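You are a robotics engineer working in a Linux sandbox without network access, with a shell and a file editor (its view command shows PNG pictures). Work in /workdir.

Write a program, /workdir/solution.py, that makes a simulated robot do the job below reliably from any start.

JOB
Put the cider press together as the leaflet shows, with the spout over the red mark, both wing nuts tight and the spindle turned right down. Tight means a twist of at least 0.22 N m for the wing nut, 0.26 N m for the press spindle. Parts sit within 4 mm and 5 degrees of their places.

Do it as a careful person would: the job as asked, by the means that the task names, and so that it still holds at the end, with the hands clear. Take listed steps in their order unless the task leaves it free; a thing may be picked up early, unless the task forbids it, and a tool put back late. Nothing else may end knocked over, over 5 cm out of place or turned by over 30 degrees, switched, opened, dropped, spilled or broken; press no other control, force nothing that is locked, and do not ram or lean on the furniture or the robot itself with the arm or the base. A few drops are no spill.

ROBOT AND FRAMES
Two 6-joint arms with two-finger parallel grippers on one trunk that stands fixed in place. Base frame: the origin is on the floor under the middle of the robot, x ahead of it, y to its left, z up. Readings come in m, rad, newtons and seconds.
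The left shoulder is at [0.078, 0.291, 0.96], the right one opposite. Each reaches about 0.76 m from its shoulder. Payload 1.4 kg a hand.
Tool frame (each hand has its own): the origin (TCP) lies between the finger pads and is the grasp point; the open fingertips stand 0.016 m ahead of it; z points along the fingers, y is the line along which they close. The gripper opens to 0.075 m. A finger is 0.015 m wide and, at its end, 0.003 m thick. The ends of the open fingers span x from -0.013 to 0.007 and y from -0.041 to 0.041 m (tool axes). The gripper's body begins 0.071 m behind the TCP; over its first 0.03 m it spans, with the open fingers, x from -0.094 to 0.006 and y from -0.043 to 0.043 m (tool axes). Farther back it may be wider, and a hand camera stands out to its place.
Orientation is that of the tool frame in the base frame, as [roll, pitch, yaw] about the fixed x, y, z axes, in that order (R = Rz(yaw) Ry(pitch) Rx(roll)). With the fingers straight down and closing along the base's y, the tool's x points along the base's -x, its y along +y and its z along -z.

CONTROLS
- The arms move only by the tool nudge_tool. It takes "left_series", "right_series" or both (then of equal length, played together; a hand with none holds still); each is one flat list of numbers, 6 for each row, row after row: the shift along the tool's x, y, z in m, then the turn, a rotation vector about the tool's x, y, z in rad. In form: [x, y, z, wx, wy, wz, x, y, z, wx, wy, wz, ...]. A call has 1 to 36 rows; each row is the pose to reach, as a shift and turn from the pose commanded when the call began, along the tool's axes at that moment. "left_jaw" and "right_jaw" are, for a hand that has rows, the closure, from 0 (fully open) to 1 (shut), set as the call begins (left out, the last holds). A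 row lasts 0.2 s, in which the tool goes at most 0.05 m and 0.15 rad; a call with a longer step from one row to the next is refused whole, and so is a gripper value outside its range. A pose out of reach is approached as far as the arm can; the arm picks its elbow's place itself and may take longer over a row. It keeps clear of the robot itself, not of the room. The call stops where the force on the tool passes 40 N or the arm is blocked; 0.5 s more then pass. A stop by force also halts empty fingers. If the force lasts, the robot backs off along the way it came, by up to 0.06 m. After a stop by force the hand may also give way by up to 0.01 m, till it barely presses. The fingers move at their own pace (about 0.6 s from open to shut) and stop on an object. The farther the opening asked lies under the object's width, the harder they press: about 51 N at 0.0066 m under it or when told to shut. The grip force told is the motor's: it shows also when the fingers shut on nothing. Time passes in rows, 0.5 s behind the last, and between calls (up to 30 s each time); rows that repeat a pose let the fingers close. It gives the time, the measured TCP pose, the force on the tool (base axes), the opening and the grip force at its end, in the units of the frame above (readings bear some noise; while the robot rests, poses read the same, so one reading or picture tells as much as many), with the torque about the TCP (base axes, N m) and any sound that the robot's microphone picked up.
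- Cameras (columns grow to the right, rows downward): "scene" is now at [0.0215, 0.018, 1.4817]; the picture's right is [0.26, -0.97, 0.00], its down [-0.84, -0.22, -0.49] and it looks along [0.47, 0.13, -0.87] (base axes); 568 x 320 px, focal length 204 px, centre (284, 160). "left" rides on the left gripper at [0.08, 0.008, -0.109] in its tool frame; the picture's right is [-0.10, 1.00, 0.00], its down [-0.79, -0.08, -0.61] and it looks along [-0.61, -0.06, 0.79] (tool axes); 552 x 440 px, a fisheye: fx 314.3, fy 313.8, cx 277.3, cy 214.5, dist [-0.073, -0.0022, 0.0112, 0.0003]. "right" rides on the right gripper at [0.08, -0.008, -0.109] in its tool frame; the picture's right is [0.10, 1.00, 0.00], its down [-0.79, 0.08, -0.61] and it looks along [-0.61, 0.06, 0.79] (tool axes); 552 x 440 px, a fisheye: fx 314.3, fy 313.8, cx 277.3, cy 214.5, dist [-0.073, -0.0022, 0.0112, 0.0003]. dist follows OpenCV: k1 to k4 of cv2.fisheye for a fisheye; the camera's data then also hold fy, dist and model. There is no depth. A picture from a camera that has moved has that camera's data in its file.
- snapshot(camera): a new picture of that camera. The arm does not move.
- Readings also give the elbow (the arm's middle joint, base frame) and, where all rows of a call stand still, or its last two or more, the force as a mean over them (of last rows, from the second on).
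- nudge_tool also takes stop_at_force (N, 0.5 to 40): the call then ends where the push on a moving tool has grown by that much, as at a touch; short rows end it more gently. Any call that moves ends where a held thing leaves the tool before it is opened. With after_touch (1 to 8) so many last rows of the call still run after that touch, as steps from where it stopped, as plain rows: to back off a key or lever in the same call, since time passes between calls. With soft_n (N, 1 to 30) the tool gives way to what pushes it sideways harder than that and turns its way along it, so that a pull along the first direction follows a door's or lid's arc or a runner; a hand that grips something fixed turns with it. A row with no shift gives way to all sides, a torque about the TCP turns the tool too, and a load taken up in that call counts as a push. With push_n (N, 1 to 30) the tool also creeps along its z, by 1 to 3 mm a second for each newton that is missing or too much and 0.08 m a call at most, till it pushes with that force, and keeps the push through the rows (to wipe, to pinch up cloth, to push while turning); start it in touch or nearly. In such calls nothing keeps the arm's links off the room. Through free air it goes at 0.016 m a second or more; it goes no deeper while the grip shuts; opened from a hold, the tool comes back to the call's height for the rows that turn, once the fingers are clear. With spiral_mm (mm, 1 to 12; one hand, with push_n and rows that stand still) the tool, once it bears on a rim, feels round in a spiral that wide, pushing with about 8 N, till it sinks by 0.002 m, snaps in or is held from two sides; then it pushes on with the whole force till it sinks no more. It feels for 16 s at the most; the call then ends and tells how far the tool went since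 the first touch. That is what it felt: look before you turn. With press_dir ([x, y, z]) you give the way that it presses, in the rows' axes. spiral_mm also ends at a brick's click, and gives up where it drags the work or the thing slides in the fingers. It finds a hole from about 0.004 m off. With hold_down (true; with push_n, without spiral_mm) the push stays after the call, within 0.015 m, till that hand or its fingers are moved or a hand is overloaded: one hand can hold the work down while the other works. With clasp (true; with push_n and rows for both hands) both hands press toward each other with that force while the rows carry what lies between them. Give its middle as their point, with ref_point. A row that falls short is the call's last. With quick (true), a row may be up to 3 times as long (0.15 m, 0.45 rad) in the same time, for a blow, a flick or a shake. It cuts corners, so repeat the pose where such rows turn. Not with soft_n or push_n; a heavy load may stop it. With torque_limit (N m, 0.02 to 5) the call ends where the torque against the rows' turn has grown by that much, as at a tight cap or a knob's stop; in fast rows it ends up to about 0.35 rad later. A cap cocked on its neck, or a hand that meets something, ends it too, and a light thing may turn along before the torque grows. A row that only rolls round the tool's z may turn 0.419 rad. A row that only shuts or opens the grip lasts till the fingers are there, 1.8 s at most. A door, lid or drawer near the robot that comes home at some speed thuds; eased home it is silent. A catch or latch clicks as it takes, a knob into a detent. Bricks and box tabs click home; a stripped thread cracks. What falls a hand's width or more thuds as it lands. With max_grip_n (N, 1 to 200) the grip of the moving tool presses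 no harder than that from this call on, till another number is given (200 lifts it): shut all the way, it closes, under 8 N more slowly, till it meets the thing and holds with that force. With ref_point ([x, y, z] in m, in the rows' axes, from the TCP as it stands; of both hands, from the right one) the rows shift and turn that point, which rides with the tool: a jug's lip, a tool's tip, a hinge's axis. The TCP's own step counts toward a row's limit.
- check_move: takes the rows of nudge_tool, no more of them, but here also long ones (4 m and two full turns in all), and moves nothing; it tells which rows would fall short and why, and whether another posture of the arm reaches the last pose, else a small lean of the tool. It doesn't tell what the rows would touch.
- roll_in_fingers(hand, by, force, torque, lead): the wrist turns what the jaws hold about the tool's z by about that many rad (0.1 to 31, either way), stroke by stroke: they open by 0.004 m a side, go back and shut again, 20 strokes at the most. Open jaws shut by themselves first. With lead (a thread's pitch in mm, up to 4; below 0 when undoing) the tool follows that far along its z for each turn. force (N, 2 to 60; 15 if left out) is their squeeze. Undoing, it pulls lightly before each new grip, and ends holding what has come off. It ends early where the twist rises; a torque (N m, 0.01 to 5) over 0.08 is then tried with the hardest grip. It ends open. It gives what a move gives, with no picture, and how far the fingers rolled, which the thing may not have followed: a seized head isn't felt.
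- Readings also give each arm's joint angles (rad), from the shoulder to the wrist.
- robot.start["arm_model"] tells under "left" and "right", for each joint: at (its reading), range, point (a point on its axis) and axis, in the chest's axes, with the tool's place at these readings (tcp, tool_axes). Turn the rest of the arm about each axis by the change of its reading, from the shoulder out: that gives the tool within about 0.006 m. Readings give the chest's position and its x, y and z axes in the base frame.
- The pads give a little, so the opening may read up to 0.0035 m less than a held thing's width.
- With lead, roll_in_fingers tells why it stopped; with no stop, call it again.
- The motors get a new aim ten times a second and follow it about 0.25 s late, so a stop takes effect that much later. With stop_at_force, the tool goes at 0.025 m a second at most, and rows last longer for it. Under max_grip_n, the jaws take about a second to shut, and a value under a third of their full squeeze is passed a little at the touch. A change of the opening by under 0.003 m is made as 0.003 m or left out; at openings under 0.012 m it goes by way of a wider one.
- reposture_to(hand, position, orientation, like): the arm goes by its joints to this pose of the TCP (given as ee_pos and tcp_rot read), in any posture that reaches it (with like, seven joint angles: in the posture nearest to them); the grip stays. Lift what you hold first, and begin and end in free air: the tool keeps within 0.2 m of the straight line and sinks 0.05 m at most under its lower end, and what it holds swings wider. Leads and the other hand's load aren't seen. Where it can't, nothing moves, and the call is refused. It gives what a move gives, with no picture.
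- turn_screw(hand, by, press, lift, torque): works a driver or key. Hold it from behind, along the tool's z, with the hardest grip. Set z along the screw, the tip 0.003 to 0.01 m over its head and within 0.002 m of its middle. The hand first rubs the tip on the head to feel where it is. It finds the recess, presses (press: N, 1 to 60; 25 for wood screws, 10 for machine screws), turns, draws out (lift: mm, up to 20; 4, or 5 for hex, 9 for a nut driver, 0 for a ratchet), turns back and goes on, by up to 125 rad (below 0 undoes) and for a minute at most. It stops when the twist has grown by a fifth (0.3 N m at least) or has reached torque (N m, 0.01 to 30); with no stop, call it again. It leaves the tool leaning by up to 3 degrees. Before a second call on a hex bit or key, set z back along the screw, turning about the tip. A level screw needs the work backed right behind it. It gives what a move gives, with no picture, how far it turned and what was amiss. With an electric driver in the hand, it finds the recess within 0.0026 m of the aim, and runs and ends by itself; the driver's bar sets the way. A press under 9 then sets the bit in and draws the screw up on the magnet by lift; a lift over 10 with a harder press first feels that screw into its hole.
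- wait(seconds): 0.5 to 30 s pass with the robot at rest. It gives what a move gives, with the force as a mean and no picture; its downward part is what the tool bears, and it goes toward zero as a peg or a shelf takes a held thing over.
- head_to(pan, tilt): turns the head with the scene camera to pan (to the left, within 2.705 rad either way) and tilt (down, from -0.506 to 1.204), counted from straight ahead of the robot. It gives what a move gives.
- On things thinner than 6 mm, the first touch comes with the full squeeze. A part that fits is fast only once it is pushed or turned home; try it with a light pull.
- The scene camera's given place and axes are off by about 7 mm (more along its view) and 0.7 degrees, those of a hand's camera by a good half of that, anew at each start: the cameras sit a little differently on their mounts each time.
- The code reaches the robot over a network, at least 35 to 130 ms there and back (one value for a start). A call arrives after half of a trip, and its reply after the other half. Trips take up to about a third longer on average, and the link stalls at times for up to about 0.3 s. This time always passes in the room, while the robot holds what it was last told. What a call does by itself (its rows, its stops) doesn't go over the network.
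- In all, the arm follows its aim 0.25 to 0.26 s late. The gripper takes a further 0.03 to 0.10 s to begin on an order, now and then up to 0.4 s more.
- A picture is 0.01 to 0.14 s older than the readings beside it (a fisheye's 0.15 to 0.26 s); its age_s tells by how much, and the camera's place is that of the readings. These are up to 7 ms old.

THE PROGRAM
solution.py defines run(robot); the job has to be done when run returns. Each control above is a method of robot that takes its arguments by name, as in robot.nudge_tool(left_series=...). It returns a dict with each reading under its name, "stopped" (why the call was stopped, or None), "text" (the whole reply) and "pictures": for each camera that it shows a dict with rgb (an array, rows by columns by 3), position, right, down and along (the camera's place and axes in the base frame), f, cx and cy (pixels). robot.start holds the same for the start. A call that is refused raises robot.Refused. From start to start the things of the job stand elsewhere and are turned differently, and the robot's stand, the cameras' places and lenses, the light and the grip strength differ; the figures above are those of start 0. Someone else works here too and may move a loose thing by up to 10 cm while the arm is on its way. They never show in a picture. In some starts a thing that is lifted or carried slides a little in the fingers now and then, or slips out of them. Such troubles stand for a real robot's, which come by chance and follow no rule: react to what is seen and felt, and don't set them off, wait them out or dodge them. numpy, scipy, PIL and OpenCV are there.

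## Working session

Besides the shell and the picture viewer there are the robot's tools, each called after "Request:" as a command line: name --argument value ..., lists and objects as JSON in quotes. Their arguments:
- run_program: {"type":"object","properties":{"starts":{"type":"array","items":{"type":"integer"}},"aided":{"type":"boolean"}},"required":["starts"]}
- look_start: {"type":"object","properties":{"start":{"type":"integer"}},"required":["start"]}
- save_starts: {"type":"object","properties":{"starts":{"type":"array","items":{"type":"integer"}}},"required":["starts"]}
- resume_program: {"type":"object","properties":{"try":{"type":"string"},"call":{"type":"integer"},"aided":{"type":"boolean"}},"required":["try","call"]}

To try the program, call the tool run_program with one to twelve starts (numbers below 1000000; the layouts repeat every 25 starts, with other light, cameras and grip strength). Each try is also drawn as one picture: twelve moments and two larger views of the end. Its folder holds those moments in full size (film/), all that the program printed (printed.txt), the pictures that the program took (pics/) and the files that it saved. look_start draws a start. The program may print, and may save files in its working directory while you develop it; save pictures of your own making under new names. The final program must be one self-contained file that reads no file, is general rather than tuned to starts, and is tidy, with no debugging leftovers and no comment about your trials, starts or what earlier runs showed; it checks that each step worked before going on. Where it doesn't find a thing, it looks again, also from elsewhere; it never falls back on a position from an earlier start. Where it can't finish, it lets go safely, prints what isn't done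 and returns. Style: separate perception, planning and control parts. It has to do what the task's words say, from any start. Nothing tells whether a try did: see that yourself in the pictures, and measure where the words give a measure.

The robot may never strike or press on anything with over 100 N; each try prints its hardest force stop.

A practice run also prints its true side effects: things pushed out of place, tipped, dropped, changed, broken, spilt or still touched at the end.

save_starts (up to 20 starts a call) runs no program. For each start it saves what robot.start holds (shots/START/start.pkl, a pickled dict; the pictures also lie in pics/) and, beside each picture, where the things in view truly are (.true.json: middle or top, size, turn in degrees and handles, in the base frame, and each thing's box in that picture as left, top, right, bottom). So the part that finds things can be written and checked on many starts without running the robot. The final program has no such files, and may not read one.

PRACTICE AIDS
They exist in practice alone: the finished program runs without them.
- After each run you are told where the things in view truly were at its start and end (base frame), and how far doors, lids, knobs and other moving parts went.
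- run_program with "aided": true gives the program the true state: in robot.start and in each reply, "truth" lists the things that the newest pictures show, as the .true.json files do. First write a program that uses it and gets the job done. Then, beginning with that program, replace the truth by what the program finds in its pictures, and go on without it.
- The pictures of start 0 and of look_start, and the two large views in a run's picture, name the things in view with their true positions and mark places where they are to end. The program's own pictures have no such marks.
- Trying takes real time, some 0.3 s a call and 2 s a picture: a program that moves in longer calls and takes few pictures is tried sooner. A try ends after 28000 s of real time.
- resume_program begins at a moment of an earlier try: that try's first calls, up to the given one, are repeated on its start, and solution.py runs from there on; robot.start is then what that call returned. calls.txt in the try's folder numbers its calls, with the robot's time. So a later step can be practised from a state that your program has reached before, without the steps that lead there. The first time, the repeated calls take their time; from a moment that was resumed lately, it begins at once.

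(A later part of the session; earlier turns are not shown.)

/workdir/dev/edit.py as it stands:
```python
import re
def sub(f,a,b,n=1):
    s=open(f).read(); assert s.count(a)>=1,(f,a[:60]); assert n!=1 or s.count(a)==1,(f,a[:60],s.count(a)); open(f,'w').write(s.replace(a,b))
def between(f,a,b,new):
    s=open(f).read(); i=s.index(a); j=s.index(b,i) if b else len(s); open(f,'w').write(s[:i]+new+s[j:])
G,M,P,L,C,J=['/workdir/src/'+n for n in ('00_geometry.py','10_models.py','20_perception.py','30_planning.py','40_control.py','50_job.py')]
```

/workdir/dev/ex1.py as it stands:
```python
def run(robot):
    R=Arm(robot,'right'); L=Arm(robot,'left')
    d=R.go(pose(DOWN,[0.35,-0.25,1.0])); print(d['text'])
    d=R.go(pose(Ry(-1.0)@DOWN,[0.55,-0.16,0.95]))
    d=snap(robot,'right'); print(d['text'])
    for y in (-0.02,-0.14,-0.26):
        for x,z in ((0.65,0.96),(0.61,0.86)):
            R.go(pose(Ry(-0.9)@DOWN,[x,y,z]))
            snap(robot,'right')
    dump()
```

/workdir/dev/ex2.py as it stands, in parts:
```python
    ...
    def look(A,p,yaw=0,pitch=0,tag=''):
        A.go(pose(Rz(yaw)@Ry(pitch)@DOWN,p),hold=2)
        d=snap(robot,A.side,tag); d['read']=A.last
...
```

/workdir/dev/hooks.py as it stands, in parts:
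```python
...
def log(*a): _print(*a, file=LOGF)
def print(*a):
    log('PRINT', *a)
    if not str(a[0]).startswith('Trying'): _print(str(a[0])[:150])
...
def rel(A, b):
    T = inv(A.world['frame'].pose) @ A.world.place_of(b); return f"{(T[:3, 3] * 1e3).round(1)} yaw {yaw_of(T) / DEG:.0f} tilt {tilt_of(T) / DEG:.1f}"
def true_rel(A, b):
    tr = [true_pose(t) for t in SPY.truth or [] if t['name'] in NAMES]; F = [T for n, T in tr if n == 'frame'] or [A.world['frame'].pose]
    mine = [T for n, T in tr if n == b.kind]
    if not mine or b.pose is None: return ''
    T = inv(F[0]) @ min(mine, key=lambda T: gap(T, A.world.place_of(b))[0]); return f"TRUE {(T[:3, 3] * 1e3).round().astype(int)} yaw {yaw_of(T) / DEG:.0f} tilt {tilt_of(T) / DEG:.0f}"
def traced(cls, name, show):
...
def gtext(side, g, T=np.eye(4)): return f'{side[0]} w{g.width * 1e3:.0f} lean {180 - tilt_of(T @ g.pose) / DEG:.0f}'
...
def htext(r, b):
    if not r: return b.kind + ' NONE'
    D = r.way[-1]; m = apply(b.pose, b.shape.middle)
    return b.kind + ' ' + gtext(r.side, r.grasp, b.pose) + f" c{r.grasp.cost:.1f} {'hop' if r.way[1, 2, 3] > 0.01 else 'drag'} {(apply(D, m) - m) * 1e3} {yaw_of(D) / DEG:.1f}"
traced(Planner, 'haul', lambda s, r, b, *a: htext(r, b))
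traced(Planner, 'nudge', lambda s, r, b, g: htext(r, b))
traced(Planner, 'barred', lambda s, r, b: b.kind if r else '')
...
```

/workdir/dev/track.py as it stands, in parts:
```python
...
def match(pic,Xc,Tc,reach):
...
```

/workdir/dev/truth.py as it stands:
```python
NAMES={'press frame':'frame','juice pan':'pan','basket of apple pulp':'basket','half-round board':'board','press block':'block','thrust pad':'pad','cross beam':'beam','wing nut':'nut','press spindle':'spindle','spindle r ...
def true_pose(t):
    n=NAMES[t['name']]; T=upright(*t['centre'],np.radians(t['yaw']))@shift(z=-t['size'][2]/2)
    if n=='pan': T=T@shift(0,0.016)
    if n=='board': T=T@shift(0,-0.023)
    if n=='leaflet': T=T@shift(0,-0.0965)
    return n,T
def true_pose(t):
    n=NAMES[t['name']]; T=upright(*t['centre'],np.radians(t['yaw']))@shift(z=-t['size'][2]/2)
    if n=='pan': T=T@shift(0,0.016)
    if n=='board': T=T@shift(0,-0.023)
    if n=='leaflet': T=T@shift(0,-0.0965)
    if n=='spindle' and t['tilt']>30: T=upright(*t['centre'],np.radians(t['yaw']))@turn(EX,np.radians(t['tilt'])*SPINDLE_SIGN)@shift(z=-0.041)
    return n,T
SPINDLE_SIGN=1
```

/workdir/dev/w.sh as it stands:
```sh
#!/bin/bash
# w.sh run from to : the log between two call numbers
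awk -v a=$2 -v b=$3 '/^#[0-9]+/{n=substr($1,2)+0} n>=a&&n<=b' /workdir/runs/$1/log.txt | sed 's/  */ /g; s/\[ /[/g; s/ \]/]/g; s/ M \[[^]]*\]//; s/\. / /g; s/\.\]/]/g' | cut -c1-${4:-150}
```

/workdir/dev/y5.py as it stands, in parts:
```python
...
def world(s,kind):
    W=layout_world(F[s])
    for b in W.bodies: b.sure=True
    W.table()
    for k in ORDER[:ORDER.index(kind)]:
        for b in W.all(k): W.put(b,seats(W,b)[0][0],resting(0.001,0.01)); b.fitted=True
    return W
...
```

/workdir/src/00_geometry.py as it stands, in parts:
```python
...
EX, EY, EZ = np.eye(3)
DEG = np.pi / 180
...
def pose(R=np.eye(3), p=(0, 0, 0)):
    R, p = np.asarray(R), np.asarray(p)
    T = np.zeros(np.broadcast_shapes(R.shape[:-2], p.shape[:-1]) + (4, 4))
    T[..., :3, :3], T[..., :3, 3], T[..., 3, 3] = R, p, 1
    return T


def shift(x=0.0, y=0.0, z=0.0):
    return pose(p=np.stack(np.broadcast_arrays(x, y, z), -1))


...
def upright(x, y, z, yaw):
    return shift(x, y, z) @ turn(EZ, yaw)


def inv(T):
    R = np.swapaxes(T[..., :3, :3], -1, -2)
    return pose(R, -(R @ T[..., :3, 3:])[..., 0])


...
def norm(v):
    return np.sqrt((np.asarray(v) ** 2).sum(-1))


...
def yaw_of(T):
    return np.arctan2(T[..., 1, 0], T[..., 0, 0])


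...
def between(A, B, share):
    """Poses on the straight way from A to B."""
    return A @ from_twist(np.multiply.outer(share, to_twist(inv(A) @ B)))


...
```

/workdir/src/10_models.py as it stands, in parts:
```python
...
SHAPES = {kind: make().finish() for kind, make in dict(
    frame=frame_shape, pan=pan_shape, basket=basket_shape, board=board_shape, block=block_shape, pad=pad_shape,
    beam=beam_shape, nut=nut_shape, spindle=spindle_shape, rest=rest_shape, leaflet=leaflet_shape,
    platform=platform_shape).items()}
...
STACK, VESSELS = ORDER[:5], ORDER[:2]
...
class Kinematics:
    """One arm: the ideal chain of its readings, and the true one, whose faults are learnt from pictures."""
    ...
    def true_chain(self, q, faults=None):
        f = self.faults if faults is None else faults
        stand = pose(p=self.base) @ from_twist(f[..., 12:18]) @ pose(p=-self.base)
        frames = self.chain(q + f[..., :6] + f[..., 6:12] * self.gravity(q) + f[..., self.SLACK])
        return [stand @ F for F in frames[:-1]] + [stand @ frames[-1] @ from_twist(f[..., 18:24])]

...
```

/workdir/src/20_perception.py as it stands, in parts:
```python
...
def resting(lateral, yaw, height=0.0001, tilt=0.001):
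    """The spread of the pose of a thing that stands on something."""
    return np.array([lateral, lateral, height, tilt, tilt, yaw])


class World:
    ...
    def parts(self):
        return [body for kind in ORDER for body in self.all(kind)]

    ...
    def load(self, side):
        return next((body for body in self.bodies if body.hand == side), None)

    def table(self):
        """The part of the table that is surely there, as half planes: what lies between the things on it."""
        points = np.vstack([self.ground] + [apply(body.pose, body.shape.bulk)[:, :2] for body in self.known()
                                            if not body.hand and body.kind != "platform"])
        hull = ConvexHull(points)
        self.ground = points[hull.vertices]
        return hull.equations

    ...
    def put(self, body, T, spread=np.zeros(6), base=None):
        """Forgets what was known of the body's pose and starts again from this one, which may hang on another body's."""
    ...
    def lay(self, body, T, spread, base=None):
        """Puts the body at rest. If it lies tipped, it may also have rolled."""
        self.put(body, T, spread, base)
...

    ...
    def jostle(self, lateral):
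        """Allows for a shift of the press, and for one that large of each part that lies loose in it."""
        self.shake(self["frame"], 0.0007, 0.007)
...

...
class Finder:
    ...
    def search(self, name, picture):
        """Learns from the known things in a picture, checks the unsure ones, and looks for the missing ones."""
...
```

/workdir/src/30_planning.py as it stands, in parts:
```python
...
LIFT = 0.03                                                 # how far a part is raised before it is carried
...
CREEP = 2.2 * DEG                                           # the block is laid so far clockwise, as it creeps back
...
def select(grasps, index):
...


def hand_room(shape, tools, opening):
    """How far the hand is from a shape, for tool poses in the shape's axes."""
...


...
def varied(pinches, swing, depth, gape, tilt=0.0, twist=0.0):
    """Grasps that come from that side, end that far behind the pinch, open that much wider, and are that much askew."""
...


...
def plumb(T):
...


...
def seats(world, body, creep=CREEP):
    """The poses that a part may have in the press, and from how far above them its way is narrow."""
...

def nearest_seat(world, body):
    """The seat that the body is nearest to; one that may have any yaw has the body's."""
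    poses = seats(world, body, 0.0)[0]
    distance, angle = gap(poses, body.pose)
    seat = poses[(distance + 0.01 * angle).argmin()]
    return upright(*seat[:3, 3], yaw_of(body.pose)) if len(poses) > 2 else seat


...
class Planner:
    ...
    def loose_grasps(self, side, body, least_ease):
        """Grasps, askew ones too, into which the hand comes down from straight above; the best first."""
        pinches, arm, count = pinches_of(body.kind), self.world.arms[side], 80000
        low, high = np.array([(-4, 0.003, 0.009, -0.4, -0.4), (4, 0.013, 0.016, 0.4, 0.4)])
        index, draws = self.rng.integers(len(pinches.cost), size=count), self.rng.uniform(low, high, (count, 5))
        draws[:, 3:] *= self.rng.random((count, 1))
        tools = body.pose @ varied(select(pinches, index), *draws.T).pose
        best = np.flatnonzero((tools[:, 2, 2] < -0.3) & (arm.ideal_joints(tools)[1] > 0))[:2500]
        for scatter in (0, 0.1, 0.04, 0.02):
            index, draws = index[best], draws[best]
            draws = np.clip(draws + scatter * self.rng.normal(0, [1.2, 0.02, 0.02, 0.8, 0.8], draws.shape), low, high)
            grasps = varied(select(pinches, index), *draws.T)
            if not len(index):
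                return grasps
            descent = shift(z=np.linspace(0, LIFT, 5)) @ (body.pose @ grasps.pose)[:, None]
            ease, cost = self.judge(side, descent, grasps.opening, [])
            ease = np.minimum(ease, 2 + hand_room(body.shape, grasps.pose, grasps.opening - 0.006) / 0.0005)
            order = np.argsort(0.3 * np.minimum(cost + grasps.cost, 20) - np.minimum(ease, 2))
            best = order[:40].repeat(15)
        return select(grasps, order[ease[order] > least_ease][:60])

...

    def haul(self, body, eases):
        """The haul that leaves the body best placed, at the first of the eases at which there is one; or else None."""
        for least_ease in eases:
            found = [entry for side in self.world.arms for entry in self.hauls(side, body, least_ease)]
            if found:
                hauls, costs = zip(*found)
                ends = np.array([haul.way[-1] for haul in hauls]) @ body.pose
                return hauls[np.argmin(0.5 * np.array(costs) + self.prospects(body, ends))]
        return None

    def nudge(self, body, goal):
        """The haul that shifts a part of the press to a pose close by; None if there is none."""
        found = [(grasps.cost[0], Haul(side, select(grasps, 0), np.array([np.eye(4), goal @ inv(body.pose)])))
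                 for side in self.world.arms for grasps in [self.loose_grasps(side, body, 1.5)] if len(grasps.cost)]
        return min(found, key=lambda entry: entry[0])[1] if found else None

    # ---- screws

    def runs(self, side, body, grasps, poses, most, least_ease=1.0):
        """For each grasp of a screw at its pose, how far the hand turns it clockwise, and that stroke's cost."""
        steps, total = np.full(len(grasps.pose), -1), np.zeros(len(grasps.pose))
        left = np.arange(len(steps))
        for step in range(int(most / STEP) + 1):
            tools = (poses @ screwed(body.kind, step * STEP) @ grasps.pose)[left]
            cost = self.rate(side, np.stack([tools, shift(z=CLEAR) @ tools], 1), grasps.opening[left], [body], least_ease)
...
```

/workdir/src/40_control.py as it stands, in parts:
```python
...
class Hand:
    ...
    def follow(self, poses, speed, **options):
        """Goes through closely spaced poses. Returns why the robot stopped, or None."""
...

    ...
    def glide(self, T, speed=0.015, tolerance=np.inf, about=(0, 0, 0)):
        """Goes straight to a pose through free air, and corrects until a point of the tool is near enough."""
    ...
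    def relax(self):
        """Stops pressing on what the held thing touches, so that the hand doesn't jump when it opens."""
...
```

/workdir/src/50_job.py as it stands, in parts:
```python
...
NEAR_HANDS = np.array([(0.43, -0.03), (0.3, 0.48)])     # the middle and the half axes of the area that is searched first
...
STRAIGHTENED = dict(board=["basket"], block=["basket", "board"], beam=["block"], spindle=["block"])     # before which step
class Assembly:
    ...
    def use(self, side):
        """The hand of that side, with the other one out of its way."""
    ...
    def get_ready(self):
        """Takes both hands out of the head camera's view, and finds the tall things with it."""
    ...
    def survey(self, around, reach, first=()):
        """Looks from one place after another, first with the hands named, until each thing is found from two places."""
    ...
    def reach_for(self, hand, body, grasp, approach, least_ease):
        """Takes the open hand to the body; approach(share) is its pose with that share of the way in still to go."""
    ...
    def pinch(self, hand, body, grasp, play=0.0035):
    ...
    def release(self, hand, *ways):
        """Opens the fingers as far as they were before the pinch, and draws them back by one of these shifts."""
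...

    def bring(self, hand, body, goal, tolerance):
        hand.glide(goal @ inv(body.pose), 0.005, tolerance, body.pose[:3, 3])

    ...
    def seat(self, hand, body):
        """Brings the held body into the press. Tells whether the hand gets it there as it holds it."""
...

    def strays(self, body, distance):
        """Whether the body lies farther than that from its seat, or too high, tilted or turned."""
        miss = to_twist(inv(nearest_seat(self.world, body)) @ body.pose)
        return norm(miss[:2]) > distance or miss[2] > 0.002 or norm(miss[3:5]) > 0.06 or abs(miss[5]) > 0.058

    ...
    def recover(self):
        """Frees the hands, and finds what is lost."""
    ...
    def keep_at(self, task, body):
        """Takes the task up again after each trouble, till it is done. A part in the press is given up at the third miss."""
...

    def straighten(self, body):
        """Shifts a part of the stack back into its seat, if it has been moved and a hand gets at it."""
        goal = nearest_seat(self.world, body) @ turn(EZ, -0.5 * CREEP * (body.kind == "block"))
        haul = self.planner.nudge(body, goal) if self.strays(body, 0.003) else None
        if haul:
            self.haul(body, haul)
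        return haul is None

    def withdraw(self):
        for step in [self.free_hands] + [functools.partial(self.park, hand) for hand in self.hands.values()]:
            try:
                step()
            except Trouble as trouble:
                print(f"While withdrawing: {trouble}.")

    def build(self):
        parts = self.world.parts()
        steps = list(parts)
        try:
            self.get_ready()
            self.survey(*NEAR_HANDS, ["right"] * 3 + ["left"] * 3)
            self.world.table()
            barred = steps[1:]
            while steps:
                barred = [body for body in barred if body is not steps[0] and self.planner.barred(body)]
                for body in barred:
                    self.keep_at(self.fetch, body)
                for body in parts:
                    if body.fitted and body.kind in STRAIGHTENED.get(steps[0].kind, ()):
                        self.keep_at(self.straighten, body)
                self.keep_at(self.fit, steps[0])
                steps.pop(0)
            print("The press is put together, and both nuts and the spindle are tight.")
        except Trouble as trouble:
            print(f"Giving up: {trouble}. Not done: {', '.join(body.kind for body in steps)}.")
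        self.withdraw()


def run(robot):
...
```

```bash
cd /workdir && python - <<'E'
import glob,re
# nut seating: what happened between the last line_up and the release
for f in sorted(glob.glob('runs/029_*/log.txt')):
    L=[re.sub(r'\s+',' ',l) for l in open(f).read().split('\n')]; kind=None; out=[]; on=False
    for l in L:
        m=re.match(r'> transfer (\w+) (\w) (w\d+)',l)
        if m: kind=m.group(1); tag=kind[0]+m.group(2)+m.group(3)
        if kind in('nut','spindle'):
            if l.startswith('> line_up'): on=True; out.append('\n   '+tag+' ')
            elif on and l.startswith(' see#'): out.append('L')
            elif on and l.startswith('#'): out.append('O' if 'jaw' in l else 'T' if 'torque' in l else '.')
            elif on and l.startswith('> enters'): out.append('('+l[9:].split('yaw')[0].strip()+')')
            elif on and l.startswith('> twist'): out.append(l.split()[2])
            elif on and l.startswith('> see_screw'): on=False; out.append(' '+l[12:])
    print(f[14:17],''.join(out))
E
```

```text
152 
   nlw40 .LT59LO.OL [-102.1 -0.3 208. ] yaw 120 tilt 0.2 TRUE [-102 1 207] yaw -60 tilt 0 
   nrw40 .LT60L.L.LO.OL [101.6 0. 208.2] yaw 180 tilt 0.2 TRUE [102 0 207] yaw 180 tilt 0 
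   slw14 .L(True [ 0.2 -0.6 197.2]).O.OLL [ -0. -0.6 196.5] yaw -165 tilt 0.3 TRUE [ 0 0 195] yaw -165 tilt 0 
153 
   nlw40 .LT89LO.OL [-101.9 0.2 207.6] yaw -104 tilt 0.1 TRUE [-102 1 207] yaw -104 tilt 0 
   nlw40 .LT89LO.OL [102.3 0.1 206.9] yaw -73 tilt 0.1 TRUE [101 -1 207] yaw 106 tilt 0 
   slw14 .L(True [ 0.7 -1.6 196.1]).O.OL [ -0.5 -1.3 195.7] yaw 45 tilt 0.1 TRUE [ -1 0 195] yaw 45 tilt 0 
157 
   nrw40 .LLO.OL [101.6 0.2 207.6] yaw -77 tilt 0.1 TRUE [102 -1 207] yaw -75 tilt 0 
   nlw40 .LT109LO.OL [-102.3 0. 207.5] yaw 86 tilt 0.1 TRUE [-102 0 207] yaw 86 tilt 0 
   slw14 .L(True [ -1. 0.6 197.6]).O.OL [ -0.5 1. 196. ] yaw -127 tilt 0.2 TRUE [ -1 0 195] yaw -126 tilt 0 
159 
   nlw40 .LT100LO.OL [-102.1 -0.3 207.2] yaw -115 tilt 0.2 TRUE [-102 0 207] yaw -115 tilt 0 
   nrw40 .LT29LO.OL [101.5 -0.1 208. ] yaw 14 tilt 0.1 TRUE [101 0 207] yaw -165 tilt 0 
   slw14 .L(True [ -0.3 -0.2 197.2]).O.OL [ -0.4 -0.9 196.2] yaw -146 tilt 0.2 TRUE [ 0 -1 195] yaw -146 tilt 0 
162 
   nrw40 .LLO..OL [101.8 0.3 208.4] yaw -15 tilt 0.1 TRUE [102 0 207] yaw 165 tilt 0 
   nlw40 .LT69LO.OL [-101.9 -0. 208.1] yaw 96 tilt 0.0 TRUE [-102 -1 207] yaw -84 tilt 0 
   slw14 .L(True [ -1.2 1.6 197.7]).O.OL [ -0.2 1.7 196.2] yaw -138 tilt 0.1 TRUE [ 0 1 195] yaw -137 tilt 0 
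163 
   nrw40 .LLO.OL [-102.5 0.1 207.6] yaw 44 tilt 0.1 TRUE [-102 0 207] yaw -136 tilt 0 
   nrw40 .LT29L.L.LO.OL [102.2 0.2 207.7] yaw 122 tilt 0.1 TRUE [102 0 207] yaw -58 tilt 0 
   srw14 .L(True [ -0.9 -0.1 196.4]).O.OOL [ -0.5 -0.3 196. ] yaw -162 tilt 0.2 TRUE [ 0 0 195] yaw -163 tilt 0 
168 
   nrw40 .LT59LO.OL [101.8 0. 207.1] yaw 151 tilt 0.2 TRUE [102 0 207] yaw 150 tilt 0 
   nrw40 .LT39LO.OOL [-101.7 -0.2 208.7] yaw -158 tilt 0.2 TRUE [-102 0 207] yaw -159 tilt 0 
   slw14 .L(True [ -2.4 0.9 196.5]).O.OL [ -0.5 0.1 196.5] yaw -134 tilt 0.1 TRUE [ -1 -1 195] yaw -133 tilt 0 
169 
   nrw40 .LT69LO.OL [-102.3 0.5 208.3] yaw 110 tilt 0.1 TRUE [-102 0 207] yaw -70 tilt 0 
   nlw40 .LT59LO.OL [101.6 -0.2 208.8] yaw -178 tilt 0.2 TRUE [102 -1 207] yaw 1 tilt 0 
   slw14 .L(True [ -1.1 -1.7 197.1]).O.OL [ -0.3 0. 195.9] yaw -1 tilt 0.3 TRUE [ -1 0 195] yaw -1 tilt 0 
171 
   nrw40 .LT69LO.OL [101.6 -0.2 207.2] yaw 171 tilt 0.1 TRUE [102 0 207] yaw -9 tilt 0 
   nlw40 .LT79LO.OL [-102.1 0. 207.7] yaw 86 tilt 0.1 TRUE [-102 -1 207] yaw -94 tilt 0 
   slw14 .L(True [ -2.4 0.7 198. ]).O.OL [ -1.2 0.1 196. ] yaw -148 tilt 0.1 TRUE [ -1 0 195] yaw -149 tilt 0 
174 
   nlw18 .LT40LO.OL [-102.2 -0.4 207.3] yaw 155 tilt 0.1 TRUE [-102 0 207] yaw 155 tilt 0 
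   nlw40 .LT70LO.OL [102.1 -0.1 207. ] yaw -131 tilt 0.1 TRUE [102 0 207] yaw 50 tilt 0 
   slw14 .L(True [ -2.3 1.5 198.2]).O.OL [ -1.2 0.5 196. ] yaw -134 tilt 0.1 TRUE [ -1 0 195] yaw -135 tilt 0 
```

```bash
cd /workdir && for f in runs/02[1279]_*/log.txt; do grep -B6 "PRINT.*slipped" $f | grep "^#" | sed 's/  */ /g; s/\[ /[/g; s/ M \[[^]]*\]//; s/F \[[^]]*\]//' | cut -c1-130 | sed "s/^/${f:5:12} /" | tail -3; done
```

```text
021_start101 #166 394s l n5 [-0.1 0.2 20.5] [-0.2 -0.1 0. ]  w 60.1 
021_start101 #168 397s l n1 [0. 0. 0.] [0. 0. 0.] {'jaw': 1.0}  w 43.4 
021_start101 #169 399s l n6 [0.1 2.1 -28.9] [-0.2 -0.1 0.3]  w 0.0 stopped in row 6 (left hand): the held thing left the tool; 
021_start106 #130 352s r n5 [0.1 -0.5 19.8] [0.1 0.1 0.1]  w 59.9 
021_start106 #132 355s r n1 [0. 0. 0.] [0. 0. 0.] {'jaw': 1.0}  w 43.3 
021_start106 #133 357s r n6 [-1.2 -1.5 -29.4] [0.1 0.1 -0. ]  w 0.0 stopped in row 5 (right hand): the held thing left the tool; 
021_start107 #225 538s l n1 [0. 0. 0.] [0. 0. 0.] {'jaw': 1.0}  w 31.8 
021_start107 #226 539s l n6 [0.8 0.3 -29.1] [0. -0. -0.2]  w 31.8 
021_start107 #228 543s l n18 [280.6 107.9 -191. ] [0.5 0.1 -9.6]  w 0.0 stopped in row 5 (left hand): the held thing left the tool; 
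021_start108 #51 215s l n5 [0.1 1.2 20.3] [0.2 -0.2 -0.3]  w 19.1 
021_start108 #53 217s l n1 [0. 0. 0.] [0. 0. 0.] {'jaw': 1.0}  w 3.2 
021_start108 #54 219s l n6 [-3.7 -1.9 -29.8] [0.2 0.1 -0.3]  w 0.0 stopped in row 6 (left hand): the held thing left the tool; 
021_start116 #187 453s r n1 [0. 0. 0.] [0. 0. 0.] {'jaw': 1.0}  w 32.0 
021_start116 #188 455s r n6 [-15.3 -0.4 -25.3] [-0.2 0.1 0.1]  w 32.0 
021_start116 #190 460s r n14 [19.1 203.9 -20.7] [10.4 -1.3 18.6]  w 0.0 stopped in row 5 (right hand): the held thing left the tool; 
022_start115 #211 477s l n5 [2. -0.7 19.8] [0.2 0.2 0.1]  w 46.5 
022_start115 #213 480s l n1 [0. 0. 0.] [0. 0. 0.] {'jaw': 1.0}  w 28.8 
022_start115 #214 482s l n6 [-19. -2.4 -22.7] [0.1 -0. -0. ]  w 0.0 stopped in row 6 (left hand): the held thing left the tool; 
022_start118 #140 354s l n1 [0. 0. 0.] [0. 0. 0.] {'jaw': 1.0}  w 11.2 
022_start118 #141 356s l n6 [-10.9 -1.7 -27.9] [0.2 0. 0.1]  w 11.2 
022_start118 #143 361s l n16 [79.8 156.5 -154. ] [-2.6 -1.7 -6.9]  w 0.0 stopped in row 5 (left hand): the held thing left the tool; 
027_start136 #227 507s r n1 [0. 0. 0.] [0. 0. 0.] {'jaw': 1.0}  w 28.9 
027_start136 #228 508s r n6 [-18.8 1.2 -22.8] [-0.1 -0.2 -0.1]  w 28.9 
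027_start136 #230 511s r n24 [92.8 329.1 -252.9] [-41.7 1.2 -51.3]  w 0.0 stopped in row 4 (right hand): the held thing left the tool; 
027_start144 #262 484s l n1 [0. 0. 0.] [0. 0. 0.] {'jaw': 1.0}  w 28.6 
027_start144 #263 486s l n6 [-9.9 -1.4 -26.9] [-0.1 -0.2 -0. ]  w 28.6 
027_start144 #265 489s l n20 [222.5 220.5 -237.8] [10.6 -1.9 20.1]  w 0.0 stopped in row 4 (left hand): the held thing left the tool; 
029_start157 #168 336s l n1 [0. 0. 0.] [0. 0. 0.] {'jaw': 1.0}  w 43.4 
029_start157 #169 337s l n6 [-8.6 1.4 -29.2] [-0.1 -0.1 -0.1]  w 43.4 
029_start157 #171 341s l n17 [-103. 248. -88.7] [6.3 -0. 24.1]  w 0.0 stopped in row 5 (left hand): the held thing left the tool; 
```

```bash
cd /workdir && ./dev/w.sh 029_start157 628 697 120 | grep -v "search" | cut -c1-120 | head -90
```

```text
#629 1322s l n5 [1.9 -0.1 21.1] [-0.4 -0.2 -0.9] F [0 -1 1] w 55.9 
#630 1322s l n2 [-0.2 -0.3 1.2] [0.1 -0.1 -0.1] F [5 0 2] w 55.9 
#631 1323s l n2 [-0.3 -0.3 -1] [0.1 0 0] F [-2 0 -1] w 55.9 
#632 1325s l n1 [0 0 0] [0 0 0] {'jaw': 1.0} F [2 0 1] w 38.8 
#633 1328s l n30 [-3.7 2 0.5] [-15 1.8 -171.1] {'torque_limit': 0.17} F [3 1 1] w 38.8 stopped in row 10 (left hand): th
> twist 55 of 188 limit 0.17 firm True 
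#634 1329s l n1 [0 0 0] [0 0 0] {'jaw': 0.25} F [-1 0 0] w 55.9 
#635 1331s l n4 [-2 0 -19.5] [0.1 0 -0.6] F [-4 0 -2] w 55.9 
> stroke l w40 lean 15 run 50 
#636 1332s l n4 [1.7 0.9 -0.9] [-0.1 -9.3 1] {'jaw': 0.25} F [5 0 3] w 55.9 
 see#637 fra0.54(2.1mm,0.4) lea0.91 pan0.67(1.3mm,0.2) bas0.50(1.0mm,0.2) bea0.78(1.1mm,0.3) res0.85(1.5mm,0.2) boa0.63 
> see_screw [-101.3 -0.3 200.6] yaw -162 tilt 0.2 TRUE [-102 0 200] yaw -162 tilt 0 
#638 1335s l n5 [4.8 -1.1 20] [0.4 -0.4 1.1] F [4 0 2] w 55.9 
#639 1336s l n1 [0 0 0] [0 0 0] {'jaw': 1.0} F [1 2 -1] w 38.9 
#640 1339s l n29 [-0.1 2.2 0.5] [12.6 -0.6 46.6] {'torque_limit': 0.4} F [1 0 0] w 38.9 stopped in row 6 (left hand): th
> twist 5 of 48 limit 0.4 firm True 
#641 1340s l n1 [0 0 0] [0 0 0] {'jaw': 0.25} F [0 0 0] w 55.9 
#642 1341s l n4 [-5.2 0.4 -19.3] [-0 0 0] F [-1 0 -3] w 55.9 
> screw_down True 
== saved fit12 call 642
> keep_at nut done at 1341s real 3124 cpu 253 
> nudge block l w44 lean 51 c1.0 drag [4.3 -2.8 -0.6] -3.8 (3s)
#643 1348s l n11 [65.5 -89.8 44.4] [5.8 -35.7 9.3] {'jaw': 0.19} F [3 -1 2] w 60.9 
 see#644 fra0.58 lea0.66 pan0.84 bas0.51 bea0.70 res0.76 boa0.79 boa0.46 blo0.53 spi0.36 pad0.45 nut0.55(1.4mm,15.2) nut
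#645 1350s l n3 [9.8 -0.9 11] [-0 -0.6 -0.2] F [2 -2 1] w 60.9 
#646 1352s l n4 [11.9 -0.1 10] [-0.1 0 0.1] F [1 -1 1] w 60.9 
 see#647 fra0.53 lea0.67 pan0.68 bas0.43 bea0.71 res0.73 boa0.73 boa0.56 blo0.44 spi0.42 pad0.46 0.8s
#648 1354s l n1 [0 0 0] [0 0 0] {'jaw': 1.0} F [-3 1 0] w 43.5 
#649 1355s l n4 [-2.7 -1.2 4.1] [3.1 -0.2 2.2] F [-3 1 2] w 43.5 
#650 1356s l n2 [-0.7 0.4 0.3] [-0.6 -0.2 -0.3] F [-1 0 3] w 43.5 
#651 1357s l n1 [0 0 0] [0 0 0] {'jaw': 0.19} F [1 -1 1] w 60.6 
#652 1359s l n5 [-23.1 0.4 -18.7] [0 0 -0] F [0 1 -5] w 60.5 
 see#653 fra0.55(2.0mm,0.1) lea0.72(1.3mm,0.0) pan0.86(1.9mm,0.1) bas0.55(1.9mm,0.0) bea0.79(1.9mm,0.1) res0.75(1.5mm,0.
> haul block [-0.2 5.1 134.7] yaw -180 tilt 0.1 TRUE [-1 4 134] yaw 0 tilt 0 
> nudge block l w44 lean 5 c2.3 drag [-5.4 -0.1 -0.6] -1.5 (4s)
#654 1368s l n16 [-39.5 -0.4 46.8] [-6.5 50.9 -0.6] {'jaw': 0.16} F [1 0 2] w 63.6 
 see#655 fra0.59 lea0.92 pan0.69 bas0.56 bea0.82 res0.80 boa0.59 boa0.66 blo0.63 spi0.29 nut0.56 nut0.62 2.5s
#656 1372s l n4 [3.1 -2.6 17.8] [0.2 0.9 0.1] F [1 0 2] w 63.6 
#657 1374s l n5 [0.2 -2.5 15.8] [0.1 0.1 0] F [1 1 2] w 63.6 
 see#658 fra0.62 lea0.89 pan0.72 bas0.52 bea0.73 boa0.61 boa0.71 blo0.73 nut0.51 nut0.43 0.5s
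#659 1376s l n2 [0.9 -0.3 0.8] [0.1 0.2 0] F [-2 1 2] w 63.6 
#660 1377s l n1 [0 0 0] [0 0 0] {'jaw': 1.0} F [-5 2 -1] w 43.8 
#661 1378s l n3 [5.4 -1.4 1.1] [0.1 -0.1 1.4] F [6 -1 4] w 43.7 
#662 1380s l n2 [-3.3 -0.5 -0.3] [0.3 -0.7 -0.6] F [0 2 1] w 43.7 
#663 1380s l n1 [0 0 0] [0 0 0] {'jaw': 0.16} F [1 1 1] w 62.7 
#664 1382s l n5 [-0.2 2.9 -29.6] [-0 0 0] F [0 0 -2] w 62.7 
 see#665 fra0.62 lea0.92 pan0.76 bas0.57 bea0.79 res0.66 boa0.58 boa0.71 blo0.68(1.5mm,1.7) spi0.35 nut0.52 nut0.56 0.8s
> haul block [2 3.3 134.7] yaw -179 tilt 0.1 TRUE [1 3 134] yaw 1 tilt 0 
> nudge block r w44 lean 42 c2.7 drag [-3.7 2.2 -0.6] -2.3 (3s)
#666 1390s l n15 [192.6 320 -111] [-1.4 -8.3 -49.9] {'jaw': 0.0} F [2 2 3] w 74.8 
#667 1399s r n36 [457.5 564 -47.1] [-32.2 39.7 131.2] {'jaw': 0.24} F [2 5 1] w 56.8 
#668 1400s r n4 [-37.9 0.3 30.5] [-2.8 -1.4 -2.5] {'jaw': 0.24} F [-2 -8 -1] w 56.8 
 see#669 fra0.62 lea0.94 pan0.69 bas0.61 bea0.85 res0.86 boa0.67 blo0.56 spi0.38 nut0.54 nut0.70(1.1mm,0.1) 0.5s
#670 1402s r n4 [-10.2 4 14.1] [-0.2 0 0.1] F [-3 -8 0] w 56.8 
#671 1404s r n4 [-10.8 0.1 10] [0 0 -0.1] F [1 4 2] w 56.8 
#672 1405s r n2 [0.3 -1.2 -1.3] [0.1 0 0] F [-1 -8 -1] w 56.8 
 see#673 fra0.64 lea0.94 pan0.79 bas0.56 bea0.85 res0.88 boa0.53 boa0.86 blo0.70 spi0.37 nut0.51 nut0.66 0.6s
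#674 1407s r n1 [0 0 0] [0 0 0] {'jaw': 1.0} F [0 6 2] w 44.0 
#675 1408s r n4 [-3.1 -2.3 -1.3] [-1.8 0.6 1.6] F [-1 -10 0] w 44.0 
#676 1410s r n2 [1.5 1.1 0.9] [-0.1 -0.1 -0] F [3 9 1] w 44.0 
#677 1411s r n1 [0 0 0] [0 0 0] {'jaw': 0.24} F [1 0 -1] w 56.8 
#678 1413s r n4 [13.5 -0.1 -12.9] [0 0.6 0.2] F [0 2 1] w 56.8 
 see#679 fra0.64 lea0.95 pan0.76 bas0.65 bea0.84 res0.82 boa0.59 boa0.62 blo0.69(2.9mm,0.5) spi0.39 nut0.53 nut0.68 0.8s
> haul block [3.3 3.7 134.7] yaw 179 tilt 0.1 TRUE [3 3 134] yaw -1 tilt 0 
> nudge block r w44 lean 42 c2.5 drag [-4.1 3.5 -0.6] -0.6 (3s)
#680 1418s r n3 [9.7 0.6 -11.2] [1.4 -0.5 -2.1] {'jaw': 0.19} F [2 10 0] w 60.9 
 see#681 fra0.63 lea0.94 pan0.74 bas0.61 bea0.85 res0.90 boa0.49 boa0.71 blo0.65 spi0.35 nut0.55 nut0.71 0.5s
#682 1420s r n3 [-8.5 0.2 10.1] [0.2 -0.2 -0] F [2 11 0] w 60.9 
#683 1421s r n4 [-10.2 -0.7 11.2] [0.2 -0.3 -0] F [0 0 2] w 60.9 
#684 1422s r n2 [-1.8 0.2 1.4] [-0.2 -0.1 -0.1] F [1 5 0] w 60.9 
 see#685 fra0.64 lea0.95 pan0.80 bas0.65 bea0.85 res0.91 boa0.65 boa0.81 blo0.71 spi0.38 nut0.52 nut0.70 0.5s
#686 1424s r n2 [1.3 -0.3 -0.1] [-0.1 0.1 0.2] F [-3 -9 -1] w 60.9 
#687 1425s r n2 [-0.2 0.6 0.8] [-0.2 -0 -0] F [-2 -10 0] w 60.9 
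#688 1426s r n2 [-0.7 0.8 0.4] [0.1 0.1 -0] F [3 11 -1] w 61.0 
#689 1428s r n1 [0 0 0] [0 0 0] {'jaw': 1.0} F [1 5 1] w 43.3 
#690 1429s r n3 [-2.8 -3.4 -3.1] [-0.5 -0 0.4] F [-2 -10 -1] w 43.3 
#691 1430s r n2 [1.5 0.7 -0.1] [0 -0.4 -0.3] F [-2 -11 -1] w 43.3 
#692 1432s r n1 [0 0 0] [0 0 0] {'jaw': 0.19} F [-1 -2 0] w 60.3 
#693 1433s r n4 [12.9 -0.6 -13.4] [0.2 -0.6 0] F [-2 -7 -1] w 60.3 
 see#694 fra0.63(1.2mm,0.1) lea0.97 pan0.73(1.3mm,0.1) bas0.63(1.7mm,0.0) bea0.86(1.3mm,0.1) res0.87(1.2mm,0.0) boa0.66(
> haul block [2.5 4.6 134.7] yaw 177 tilt 0.1 TRUE [2 3 134] yaw -3 tilt 0 
> nudge block r w44 lean 46 c2.7 drag [-4.9 2.6 -0.6] 1.9 (4s)
#695 1440s r n3 [8.9 0.2 -5.9] [0.2 4.3 -0.4] {'jaw': 0.29} F [3 11 0] w 53.3 
 see#696 fra0.67 lea0.94 pan0.77 bas0.61 bea0.87 res0.83 boa0.57 blo0.42 spi0.44 nut0.60 nut0.74 0.6s
#697 1442s r n3 [-9.1 -1.2 6.9] [0.3 0.4 0.1] F [2 13 0] w 53.3 
```

```bash
cd /workdir && sed -n 20,60p dev/lib.py && cat > dev/t11.py <<'E'
exec(open('/workdir/dev/lib.py').read())
import re
for f in sorted(glob.glob('runs/02[79]_*/log.txt')):
    L=open(f).read().split('\n'); on=None
    for l in L:
        m=re.match(r'> (haul|transfer) spindle (\w) w(\d+) lean (\d+)',l)
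        if m: on=m; last=None
        elif l.startswith('PRINT'): on=None
        elif on and l.startswith('  see#'): last=int(l.split()[0][4:])
        elif on and "'jaw': 1.0" in l:
            w=float(re.search(r' w ([\d.]+)',l).group(1)); d=pickle.load(open(f[:-7]+f'state/{last:03d}.pkl','rb'))[0]
            side=dict(l='left',r='right')[on.group(2)]; K=Kinematics(side); K.faults=d['faults'][side]; T=K.true_chain(d['joints'][side])[-1]
            P=[b for b in d['bodies'] if b['kind']=='spindle'][0]['pose']; G=inv(P)@T; W=int(on.group(3))/1e3
            ops=np.arange(0.006,0.034,0.001); room=hand_room(SHAPES['spindle'],np.array([G]*len(ops)),ops)
            print(f[5:17],on.group(1)[:4],'w',on.group(3),'got',w,'model touches at',round(ops[np.argmax(room>0)]*1e3),'tcp',(G[:3,3]*1e3).round(),'x axis',G[:3,0].round(1), 'FAIL'*(abs(w-W*1e3+1)>5))
            on=None
E
python dev/t11.py
```

```text
    out=np.zeros((h*((len(ims)+cols-1)//cols),w*cols,3),np.uint8)
    for k,i in enumerate(ims): out[k//cols*h:k//cols*h+i.shape[0],k%cols*w:k%cols*w+i.shape[1]]=i
    cv2.imwrite('/workdir/view/'+name,out)
def read_tool(d,side): return pose(Rotation.from_euler('xyz',d[side+'_tcp_rot']).as_matrix(),d[side+'_ee_pos'])
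def start_data(s): return pickle.load(open(f'/workdir/shots/{s%25}/start.pkl','rb'))
def start_truth(s):
    T={}
    for f in glob.glob(f'/workdir/shots/{s%25}/pics/*.true.json'):
        for t in json.load(open(f))['things']: T[t['name'],tuple(t['centre'])]=t
    return list(T.values())
def layout_world(f):
    W=World()
    for t in pickle.load(open(f,'rb')):
        n,T=true_pose(t); b=[b for b in W.all(n) if b.pose is None][0]; W.put(b,T,resting(0.001,0.01))
    for s,a in W.arms.items():
        T=shift(0.22,0.5*a.sign,1.06)@turn(EZ,0.9*a.sign)@turn(EY,np.pi-0.2); W.arm_moved(s,a.ideal_joints(T)[0],OPEN)
    return W
def load_world(W, d):
    for s, a in W.arms.items(): a.faults = d['faults'][s]
    W.mounts, W.joints, W.openings, W.head_fault, W.covariance = d['mounts'], d['joints'], d['openings'], d['head'], np.pad(d['cov'], (0, len(W.covariance) - len(d['cov'])))
    for b, v in zip(W.bodies, d['bodies']): vars(b).update(v)
    return W
def state(run,n):
    return load_world(World(),pickle.load(open(f'/workdir/runs/{run}/state/{n:03d}.pkl' if isinstance(n,int) else f'/workdir/runs/{run}/state/{n}.pkl','rb'))[0])
def run_picture(run,n):
    """the picture of the snapshot with my call number n"""
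    f=[f for f in glob.glob(f'/workdir/runs/{run}/pics/{n:03d}_*.json') if 'true' not in f][0]
    d=json.load(open(f)); d['rgb']=cv2.imread(f[:-5]+'.png')[:,:,::-1]
    return Picture(d)
def top_view(W,title='',s=650):
    im=np.full((int(0.85*s),int(1.15*s),3),255,np.uint8)
    def px(X): return np.stack([(0.65-X[...,1])*s,(0.9-X[...,0])*s],-1)
    for b in W.known():
        for p in px(apply(W.place_of(b),b.shape.samples[:,0])): cv2.circle(im,(int(p[0]),int(p[1])),0,(0,0,200) if b.kind=='spindle' else (0,0,0))
    for a in W.arms.values():
        c=px(a.base).astype(int); cv2.circle(im,tuple(c),4,(200,0,0),-1)
        for r in (0.4,0.6): cv2.circle(im,tuple(c),int(r*s),(220,200,200),1)
    cv2.line(im,(0,int(0.74*s)),(2000,int(0.74*s)),(0,150,0)); cv2.putText(im,title,(5,20),0,0.7,(0,0,255),2)
    return im
def truth_files(): return {int(f.split('start')[1].split('/')[0])%25:f for f in sorted(glob.glob('/workdir/runs/*/truth.pkl'))}
027_start127 haul w 14 got 12.6 model touches at 14 tcp [-1. 13.  2.] x axis [ 0.  -0.5 -0.9] 
027_start127 haul w 14 got 12.6 model touches at 21 tcp [ 0. 13. 44.] x axis [-0.1 -0.4 -0.9] 
027_start130 tran w 14 got 12.5 model touches at 14 tcp [ 5. 11. 42.] x axis [-0.2 -0.5 -0.9] 
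027_start130 tran w 14 got 12.8 model touches at 15 tcp [ 2.  7. 51.] x axis [-0.1 -0.4  0.9] 
027_start135 tran w 14 got 12.5 model touches at 14 tcp [ 0. 11. 41.] x axis [-0.  -0.6 -0.8] 
027_start135 tran w 14 got 12.5 model touches at 23 tcp [ 0.  9. 56.] x axis [-0.  -0.5  0.9] 
027_start136 haul w 9 got 9.1 model touches at 10 tcp [24. 10. 65.] x axis [-1.  -0.2  0.1] 
027_start136 haul w 9 got 8.9 model touches at 12 tcp [33.  8. 63.] x axis [-0.9  0.3 -0.2] 
027_start136 tran w 14 got 12.9 model touches at 15 tcp [ 3. 12. 37.] x axis [ 0. -0. -1.] 
027_start136 tran w 14 got 12.7 model touches at 17 tcp [ 1. 10. 54.] x axis [-0.1 -0.5  0.9] 
027_start140 tran w 14 got 12.5 model touches at 21 tcp [ 1. 11. 43.] x axis [ 0.  -0.4 -0.9] 
027_start140 tran w 14 got 12.5 model touches at 14 tcp [-0.  9. 49.] x axis [ 0.  -0.7  0.7] 
027_start140 tran w 26 got 25.1 model touches at 29 tcp [ 2.  1. 76.] x axis [ 0.9  0.  -0.4] 
027_start142 tran w 14 got 12.7 model touches at 17 tcp [ 2. 12. 47.] x axis [-0.   0.1  1. ] 
027_start142 tran w 14 got 12.7 model touches at 15 tcp [-1.  7. 44.] x axis [ 0.1 -0.7  0.7] 
027_start144 haul w 9 got 9.0 model touches at 11 tcp [41.  7. 71.] x axis [ 0.5 -0.8 -0.2] 
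027_start144 tran w 14 got 12.8 model touches at 15 tcp [ 7.  9. 37.] x axis [ 0.  0. -1.] 
027_start147 haul w 9 got 9.0 model touches at 10 tcp [35. 10. 68.] x axis [ 0.9 -0.5  0. ] 
027_start147 haul w 14 got 12.8 model touches at 17 tcp [ 6. 10. 33.] x axis [-0.2 -0.3 -0.9] 
027_start147 haul w 14 got 12.5 model touches at 16 tcp [ 4. 12. 53.] x axis [-0.1 -0.2  1. ] 
027_start147 tran w 14 got 12.8 model touches at 15 tcp [ 2.  7. 47.] x axis [-0.1 -0.7  0.7] 
027_start148 haul w 9 got 9.1 model touches at 11 tcp [32.  9. 71.] x axis [ 0.8 -0.6  0. ] 
027_start148 tran w 14 got 12.5 model touches at 17 tcp [ 2. 10. 54.] x axis [-0.1 -0.5  0.9] 
029_start152 haul w 14 got 12.5 model touches at 16 tcp [-3. 11. -0.] x axis [-0.  -0.5 -0.8] 
029_start152 haul w 14 got 12.7 model touches at 16 tcp [-2.  9. 22.] x axis [ 0.1 -0.5 -0.9] 
029_start152 tran w 14 got 12.7 model touches at 14 tcp [-4. 10. 52.] x axis [ 0.2 -0.4  0.9] 
029_start153 haul w 9 got 8.8 model touches at 12 tcp [36.  9. 74.] x axis [ 0.8 -0.4 -0.4] 
029_start153 haul w 14 got 12.6 model touches at 31 tcp [ 3.  9. 55.] x axis [ 0.1 -0.6  0.8] 
029_start153 tran w 14 got 12.6 model touches at 18 tcp [-1. 11. 55.] x axis [ 0.  -0.5  0.9] 
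029_start157 haul w 9 got 9.1 model touches at 10 tcp [23.  9. 78.] x axis [-0.9 -0.4 -0.3] 
029_start157 tran w 14 got 12.7 model touches at 16 tcp [ 1. 10. 47.] x axis [-0.  -0.7  0.7] 
029_start159 haul w 14 got 12.9 model touches at 14 tcp [-0. 11. 41.] x axis [ 0.  -0.4 -0.9] 
029_start159 tran w 14 got 12.9 model touches at 15 tcp [-3. 12. 47.] x axis [-0.   0.1  1. ] 
029_start159 tran w 14 got 12.6 model touches at 15 tcp [-1.  5. 46.] x axis [ 0.2 -0.8  0.6] 
029_start159 tran w 14 got 12.9 model touches at 17 tcp [-0.  1. 41.] x axis [ 0.  -0.9  0.5] 
029_start162 tran w 14 got 12.8 model touches at 15 tcp [ 4. 12. 50.] x axis [-0.1 -0.1  1. ] 
029_start162 tran w 14 got 12.6 model touches at 14 tcp [ 0.  8. 44.] x axis [ 0.  -0.7  0.7] 
029_start163 tran w 14 got 12.7 model touches at 19 tcp [ 1. 10. 55.] x axis [-0.  -0.5  0.9] 
029_start168 haul w 9 got 9.1 model touches at 11 tcp [35. 11. 72.] x axis [ 0.8 -0.5 -0.1] 
029_start168 haul w 9 got 9.3 model touches at 10 tcp [31.  4. 72.] x axis [ 0.8 -0.5 -0.3] 
029_start168 haul w 9 got 23.1 model touches at 10 tcp [31.  4. 72.] x axis [ 0.7 -0.7  0. ] FAIL
029_start168 haul w 14 got 24.9 model touches at 23 tcp [ 1. 12. 44.] x axis [ 0.1 -0.3 -1. ] FAIL
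029_start168 haul w 14 got 12.5 model touches at 15 tcp [ 4.  9. 41.] x axis [-0.2 -0.6 -0.8] 
029_start168 tran w 14 got 12.8 model touches at 15 tcp [ 2. 11. 53.] x axis [-0.1 -0.4  0.9] 
029_start169 haul w 26 got 25.0 model touches at 28 tcp [-11.   5.  77.] x axis [-0.5 -0.  -0.9] 
029_start169 haul w 14 got 25.0 model touches at 16 tcp [ 5. 10. 41.] x axis [-0.2 -0.5 -0.8] FAIL
029_start169 tran w 14 got 12.8 model touches at 15 tcp [ 3. 13. 50.] x axis [-0.  -0.1  1. ] 
029_start169 tran w 14 got 12.8 model touches at 16 tcp [-3. 11. 52.] x axis [ 0.1 -0.3  1. ] 
029_start171 haul w 14 got 12.6 model touches at 18 tcp [ 3. 12. 34.] x axis [ 0.1 -0.3 -0.9] 
029_start171 tran w 14 got 12.6 model touches at 18 tcp [ 1. 10. 54.] x axis [-0.  -0.5  0.9] 
029_start174 haul w 14 got 24.8 model touches at 24 tcp [-1. 11. 47.] x axis [-0.  -0.2 -1. ] FAIL
029_start174 haul w 14 got 12.8 model touches at 14 tcp [ 3. 13. 29.] x axis [ 0.1  0.2 -1. ] 
029_start174 tran w 14 got 12.8 model touches at 19 tcp [ 2.  9. 54.] x axis [-0.1 -0.5  0.9] 
```

```bash
cd /workdir && python - <<'E'
exec(open('dev/edit.py').read())
sub(L,'''            ease = np.minimum(ease, 2 + hand_room(body.shape, grasps.pose, grasps.opening - 0.006) / 0.0005)
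''','''            ease = np.minimum(ease, 2 + hand_room(body.shape, grasps.pose, grasps.opening - 0.006) / 0.0005)
            shut = varied(select(pinches, index), *draws.T[:2], 0.003)
            ease[hand_room(body.shape, shut.pose @ shift(-0.003), shut.opening) < -0.0005] = -np.inf
''')
between(L,'    def nudge(self','    # ---- screws','''    def handle(self, body):
        """The best hand and loose grasp for shifting a part a little in the press; None if there is none."""
        found = [(side, select(grasps, 0)) for side in self.world.arms
                 for grasps in [self.loose_grasps(side, body, 1.5)] if len(grasps.cost)]
        return min(found, key=lambda entry: entry[1].cost, default=None)

''')
between(J,'    def haul(self','    def bring(','''    def catch(self, hand, body, grasp):
        """Comes down on the body from straight above, and pinches it in a loose grasp."""
        planned = body.pose @ grasp.pose

        def approach(share):
            return shift(z=LIFT * share) @ pose(planned[:3, :3], (body.pose @ grasp.pose)[:3, 3])

        self.reach_for(hand, body, grasp, approach, 0.0)
        self.pinch(hand, body, grasp, 0.0035 + 0.15 * grasp.width)

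    def haul(self, body, haul):
        """Takes the body a short way over the table, as it lies."""
        hand = self.use(haul.side)
        self.catch(hand, body, haul.grasp)
        before, axes = hand.tool, body.level_axes
        hand.follow(np.vstack([between(A, B, np.arange(1, 5) / 4) for A, B in itertools.pairwise(haul.way @ before)]), 0.01)
        moved = plumb(hand.tool @ inv(before) @ axes) @ inv(axes)
        hand.relax()
        self.release(hand, LIFT * EZ)
        self.world.lay(body, moved @ body.pose, resting(0.002, 0.05))
        self.look(hand, body)

    def shift_home(self, hand, body):
        """Slides a pinched part of the stack, with what lies on it, till a picture shows it in its seat."""
        riders = [other for other in self.world.parts() if other.fitted and other.kind in STACK[STACK.index(body.kind) + 1:]]
        for _ in range(3):
            goal = nearest_seat(self.world, body, CREEP / 2)
            move = upright(*goal[:2, 3], body.pose[2, 3], yaw_of(goal)) @ inv(plumb(body.pose))
            hand.glide(move @ hand.tool, 0.005, 0.001)
            for other in [body] + riders:
                self.world.put(other, move @ other.pose, resting(0.002, 0.04), self.world["frame"])
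            self.look(hand, body)
            if not self.strays(body, 0.0013):
                break

''')
between(J,'    def straighten(self','    def withdraw(','''    def straighten(self, body):
        """Shifts a part of the stack back into its seat, if it has been moved and a hand gets at it."""
        handle = self.strays(body, 0.0023 if body.kind == "block" else 0.003) and self.planner.handle(body)
        if handle:
            hand = self.use(handle[0])
            self.catch(hand, body, handle[1])
            self.shift_home(hand, body)
            hand.relax()
            self.release(hand, LIFT * EZ)
            self.world.jostle(0.001)
            self.look(hand, body)
        return not (handle and self.strays(body, 0.003))

''')
sub(L,'''def nearest_seat(world, body):''','''def nearest_seat(world, body, creep=0.0):''')
sub(L,"poses = seats(world, body, 0.0)[0]","poses = seats(world, body, creep)[0]")
between(J,'    def build(self','def run(','''    def prepare(self, body, barred):
        """Before a part's turn, fetches later ones that would be barred, and straightens those that it will rest on."""
        chores = [(self.fetch, other) for other in barred] + [
            (self.straighten, other) for other in self.world.parts() if other.fitted and other.kind in STRAIGHTENED.get(body.kind, ())]
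        for chore, other in chores:
            with contextlib.suppress(Trouble):
                self.keep_at(chore, other)

    def build(self):
        steps = self.world.parts()
        try:
            self.get_ready()
            with contextlib.suppress(Trouble):
                self.survey(*NEAR_HANDS, ["right"] * 3 + ["left"] * 3)
            self.recover()
            self.world.table()
            barred = steps[1:]
            while steps:
                barred = [body for body in barred if body is not steps[0] and self.planner.barred(body)]
                self.prepare(steps[0], barred)
                self.keep_at(self.fit, steps[0])
                steps.pop(0)
            astray = [body.kind for body in self.world.parts() if body.kind in STACK and self.strays(body, 0.004, 5 * DEG)]
            print(f"Not done: out of its seat by now: {', '.join(astray)}." if astray else
                  "The press is put together, and both nuts and the spindle are tight.")
        except Trouble as trouble:
            print(f"Giving up: {trouble}. Not done: {', '.join(body.kind for body in steps)}.")
        self.withdraw()


''')
sub(J,"def strays(self, body, distance):","def strays(self, body, distance, angle=0.058):")
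sub(J,"return norm(miss[:2]) > distance or miss[2] > 0.002 or norm(miss[3:5]) > 0.06 or abs(miss[5]) > 0.058","return norm(miss[:2]) > distance or miss[2] > max(distance, 0.002) or max(norm(miss[3:5]), abs(miss[5])) > angle")
sub('dev/hooks.py',"traced(Planner, 'nudge', lambda s, r, b, g: htext(r, b))","traced(Planner, 'handle', lambda s, r, b: b.kind + ' ' + (gtext(r[0], r[1], b.pose) if r else 'NONE'))\ntraced(Assembly, 'shift_home', lambda s, r, h, b: f'{b.kind} ' + rel(s, b) + ' ' + true_rel(s, b))\ntraced(Assembly, 'straighten', lambda s, r, b: f'{b.kind} {r} ' + rel(s, b) + ' ' + true_rel(s, b))\ntraced(Assembly, 'centred', lambda s, r, h, b, *a: f'{r} ' + rel(s, b))\ntraced(Planner, 'hemmed', lambda s, r, *a: 'yes' if r else '')")
E
grep -n "def yaw_of" -A4 src/00_geometry.py; grep -n "def upright" -A4 src/00_geometry.py
```

```text
88:def yaw_of(T):
89-    return np.arctan2(T[..., 1, 0], T[..., 0, 0])
90-
91-
92-def tilt_of(T):
47:def upright(x, y, z, yaw):
48-    return shift(x, y, z) @ turn(EZ, yaw)
49-
50-
51-def inv(T):
```

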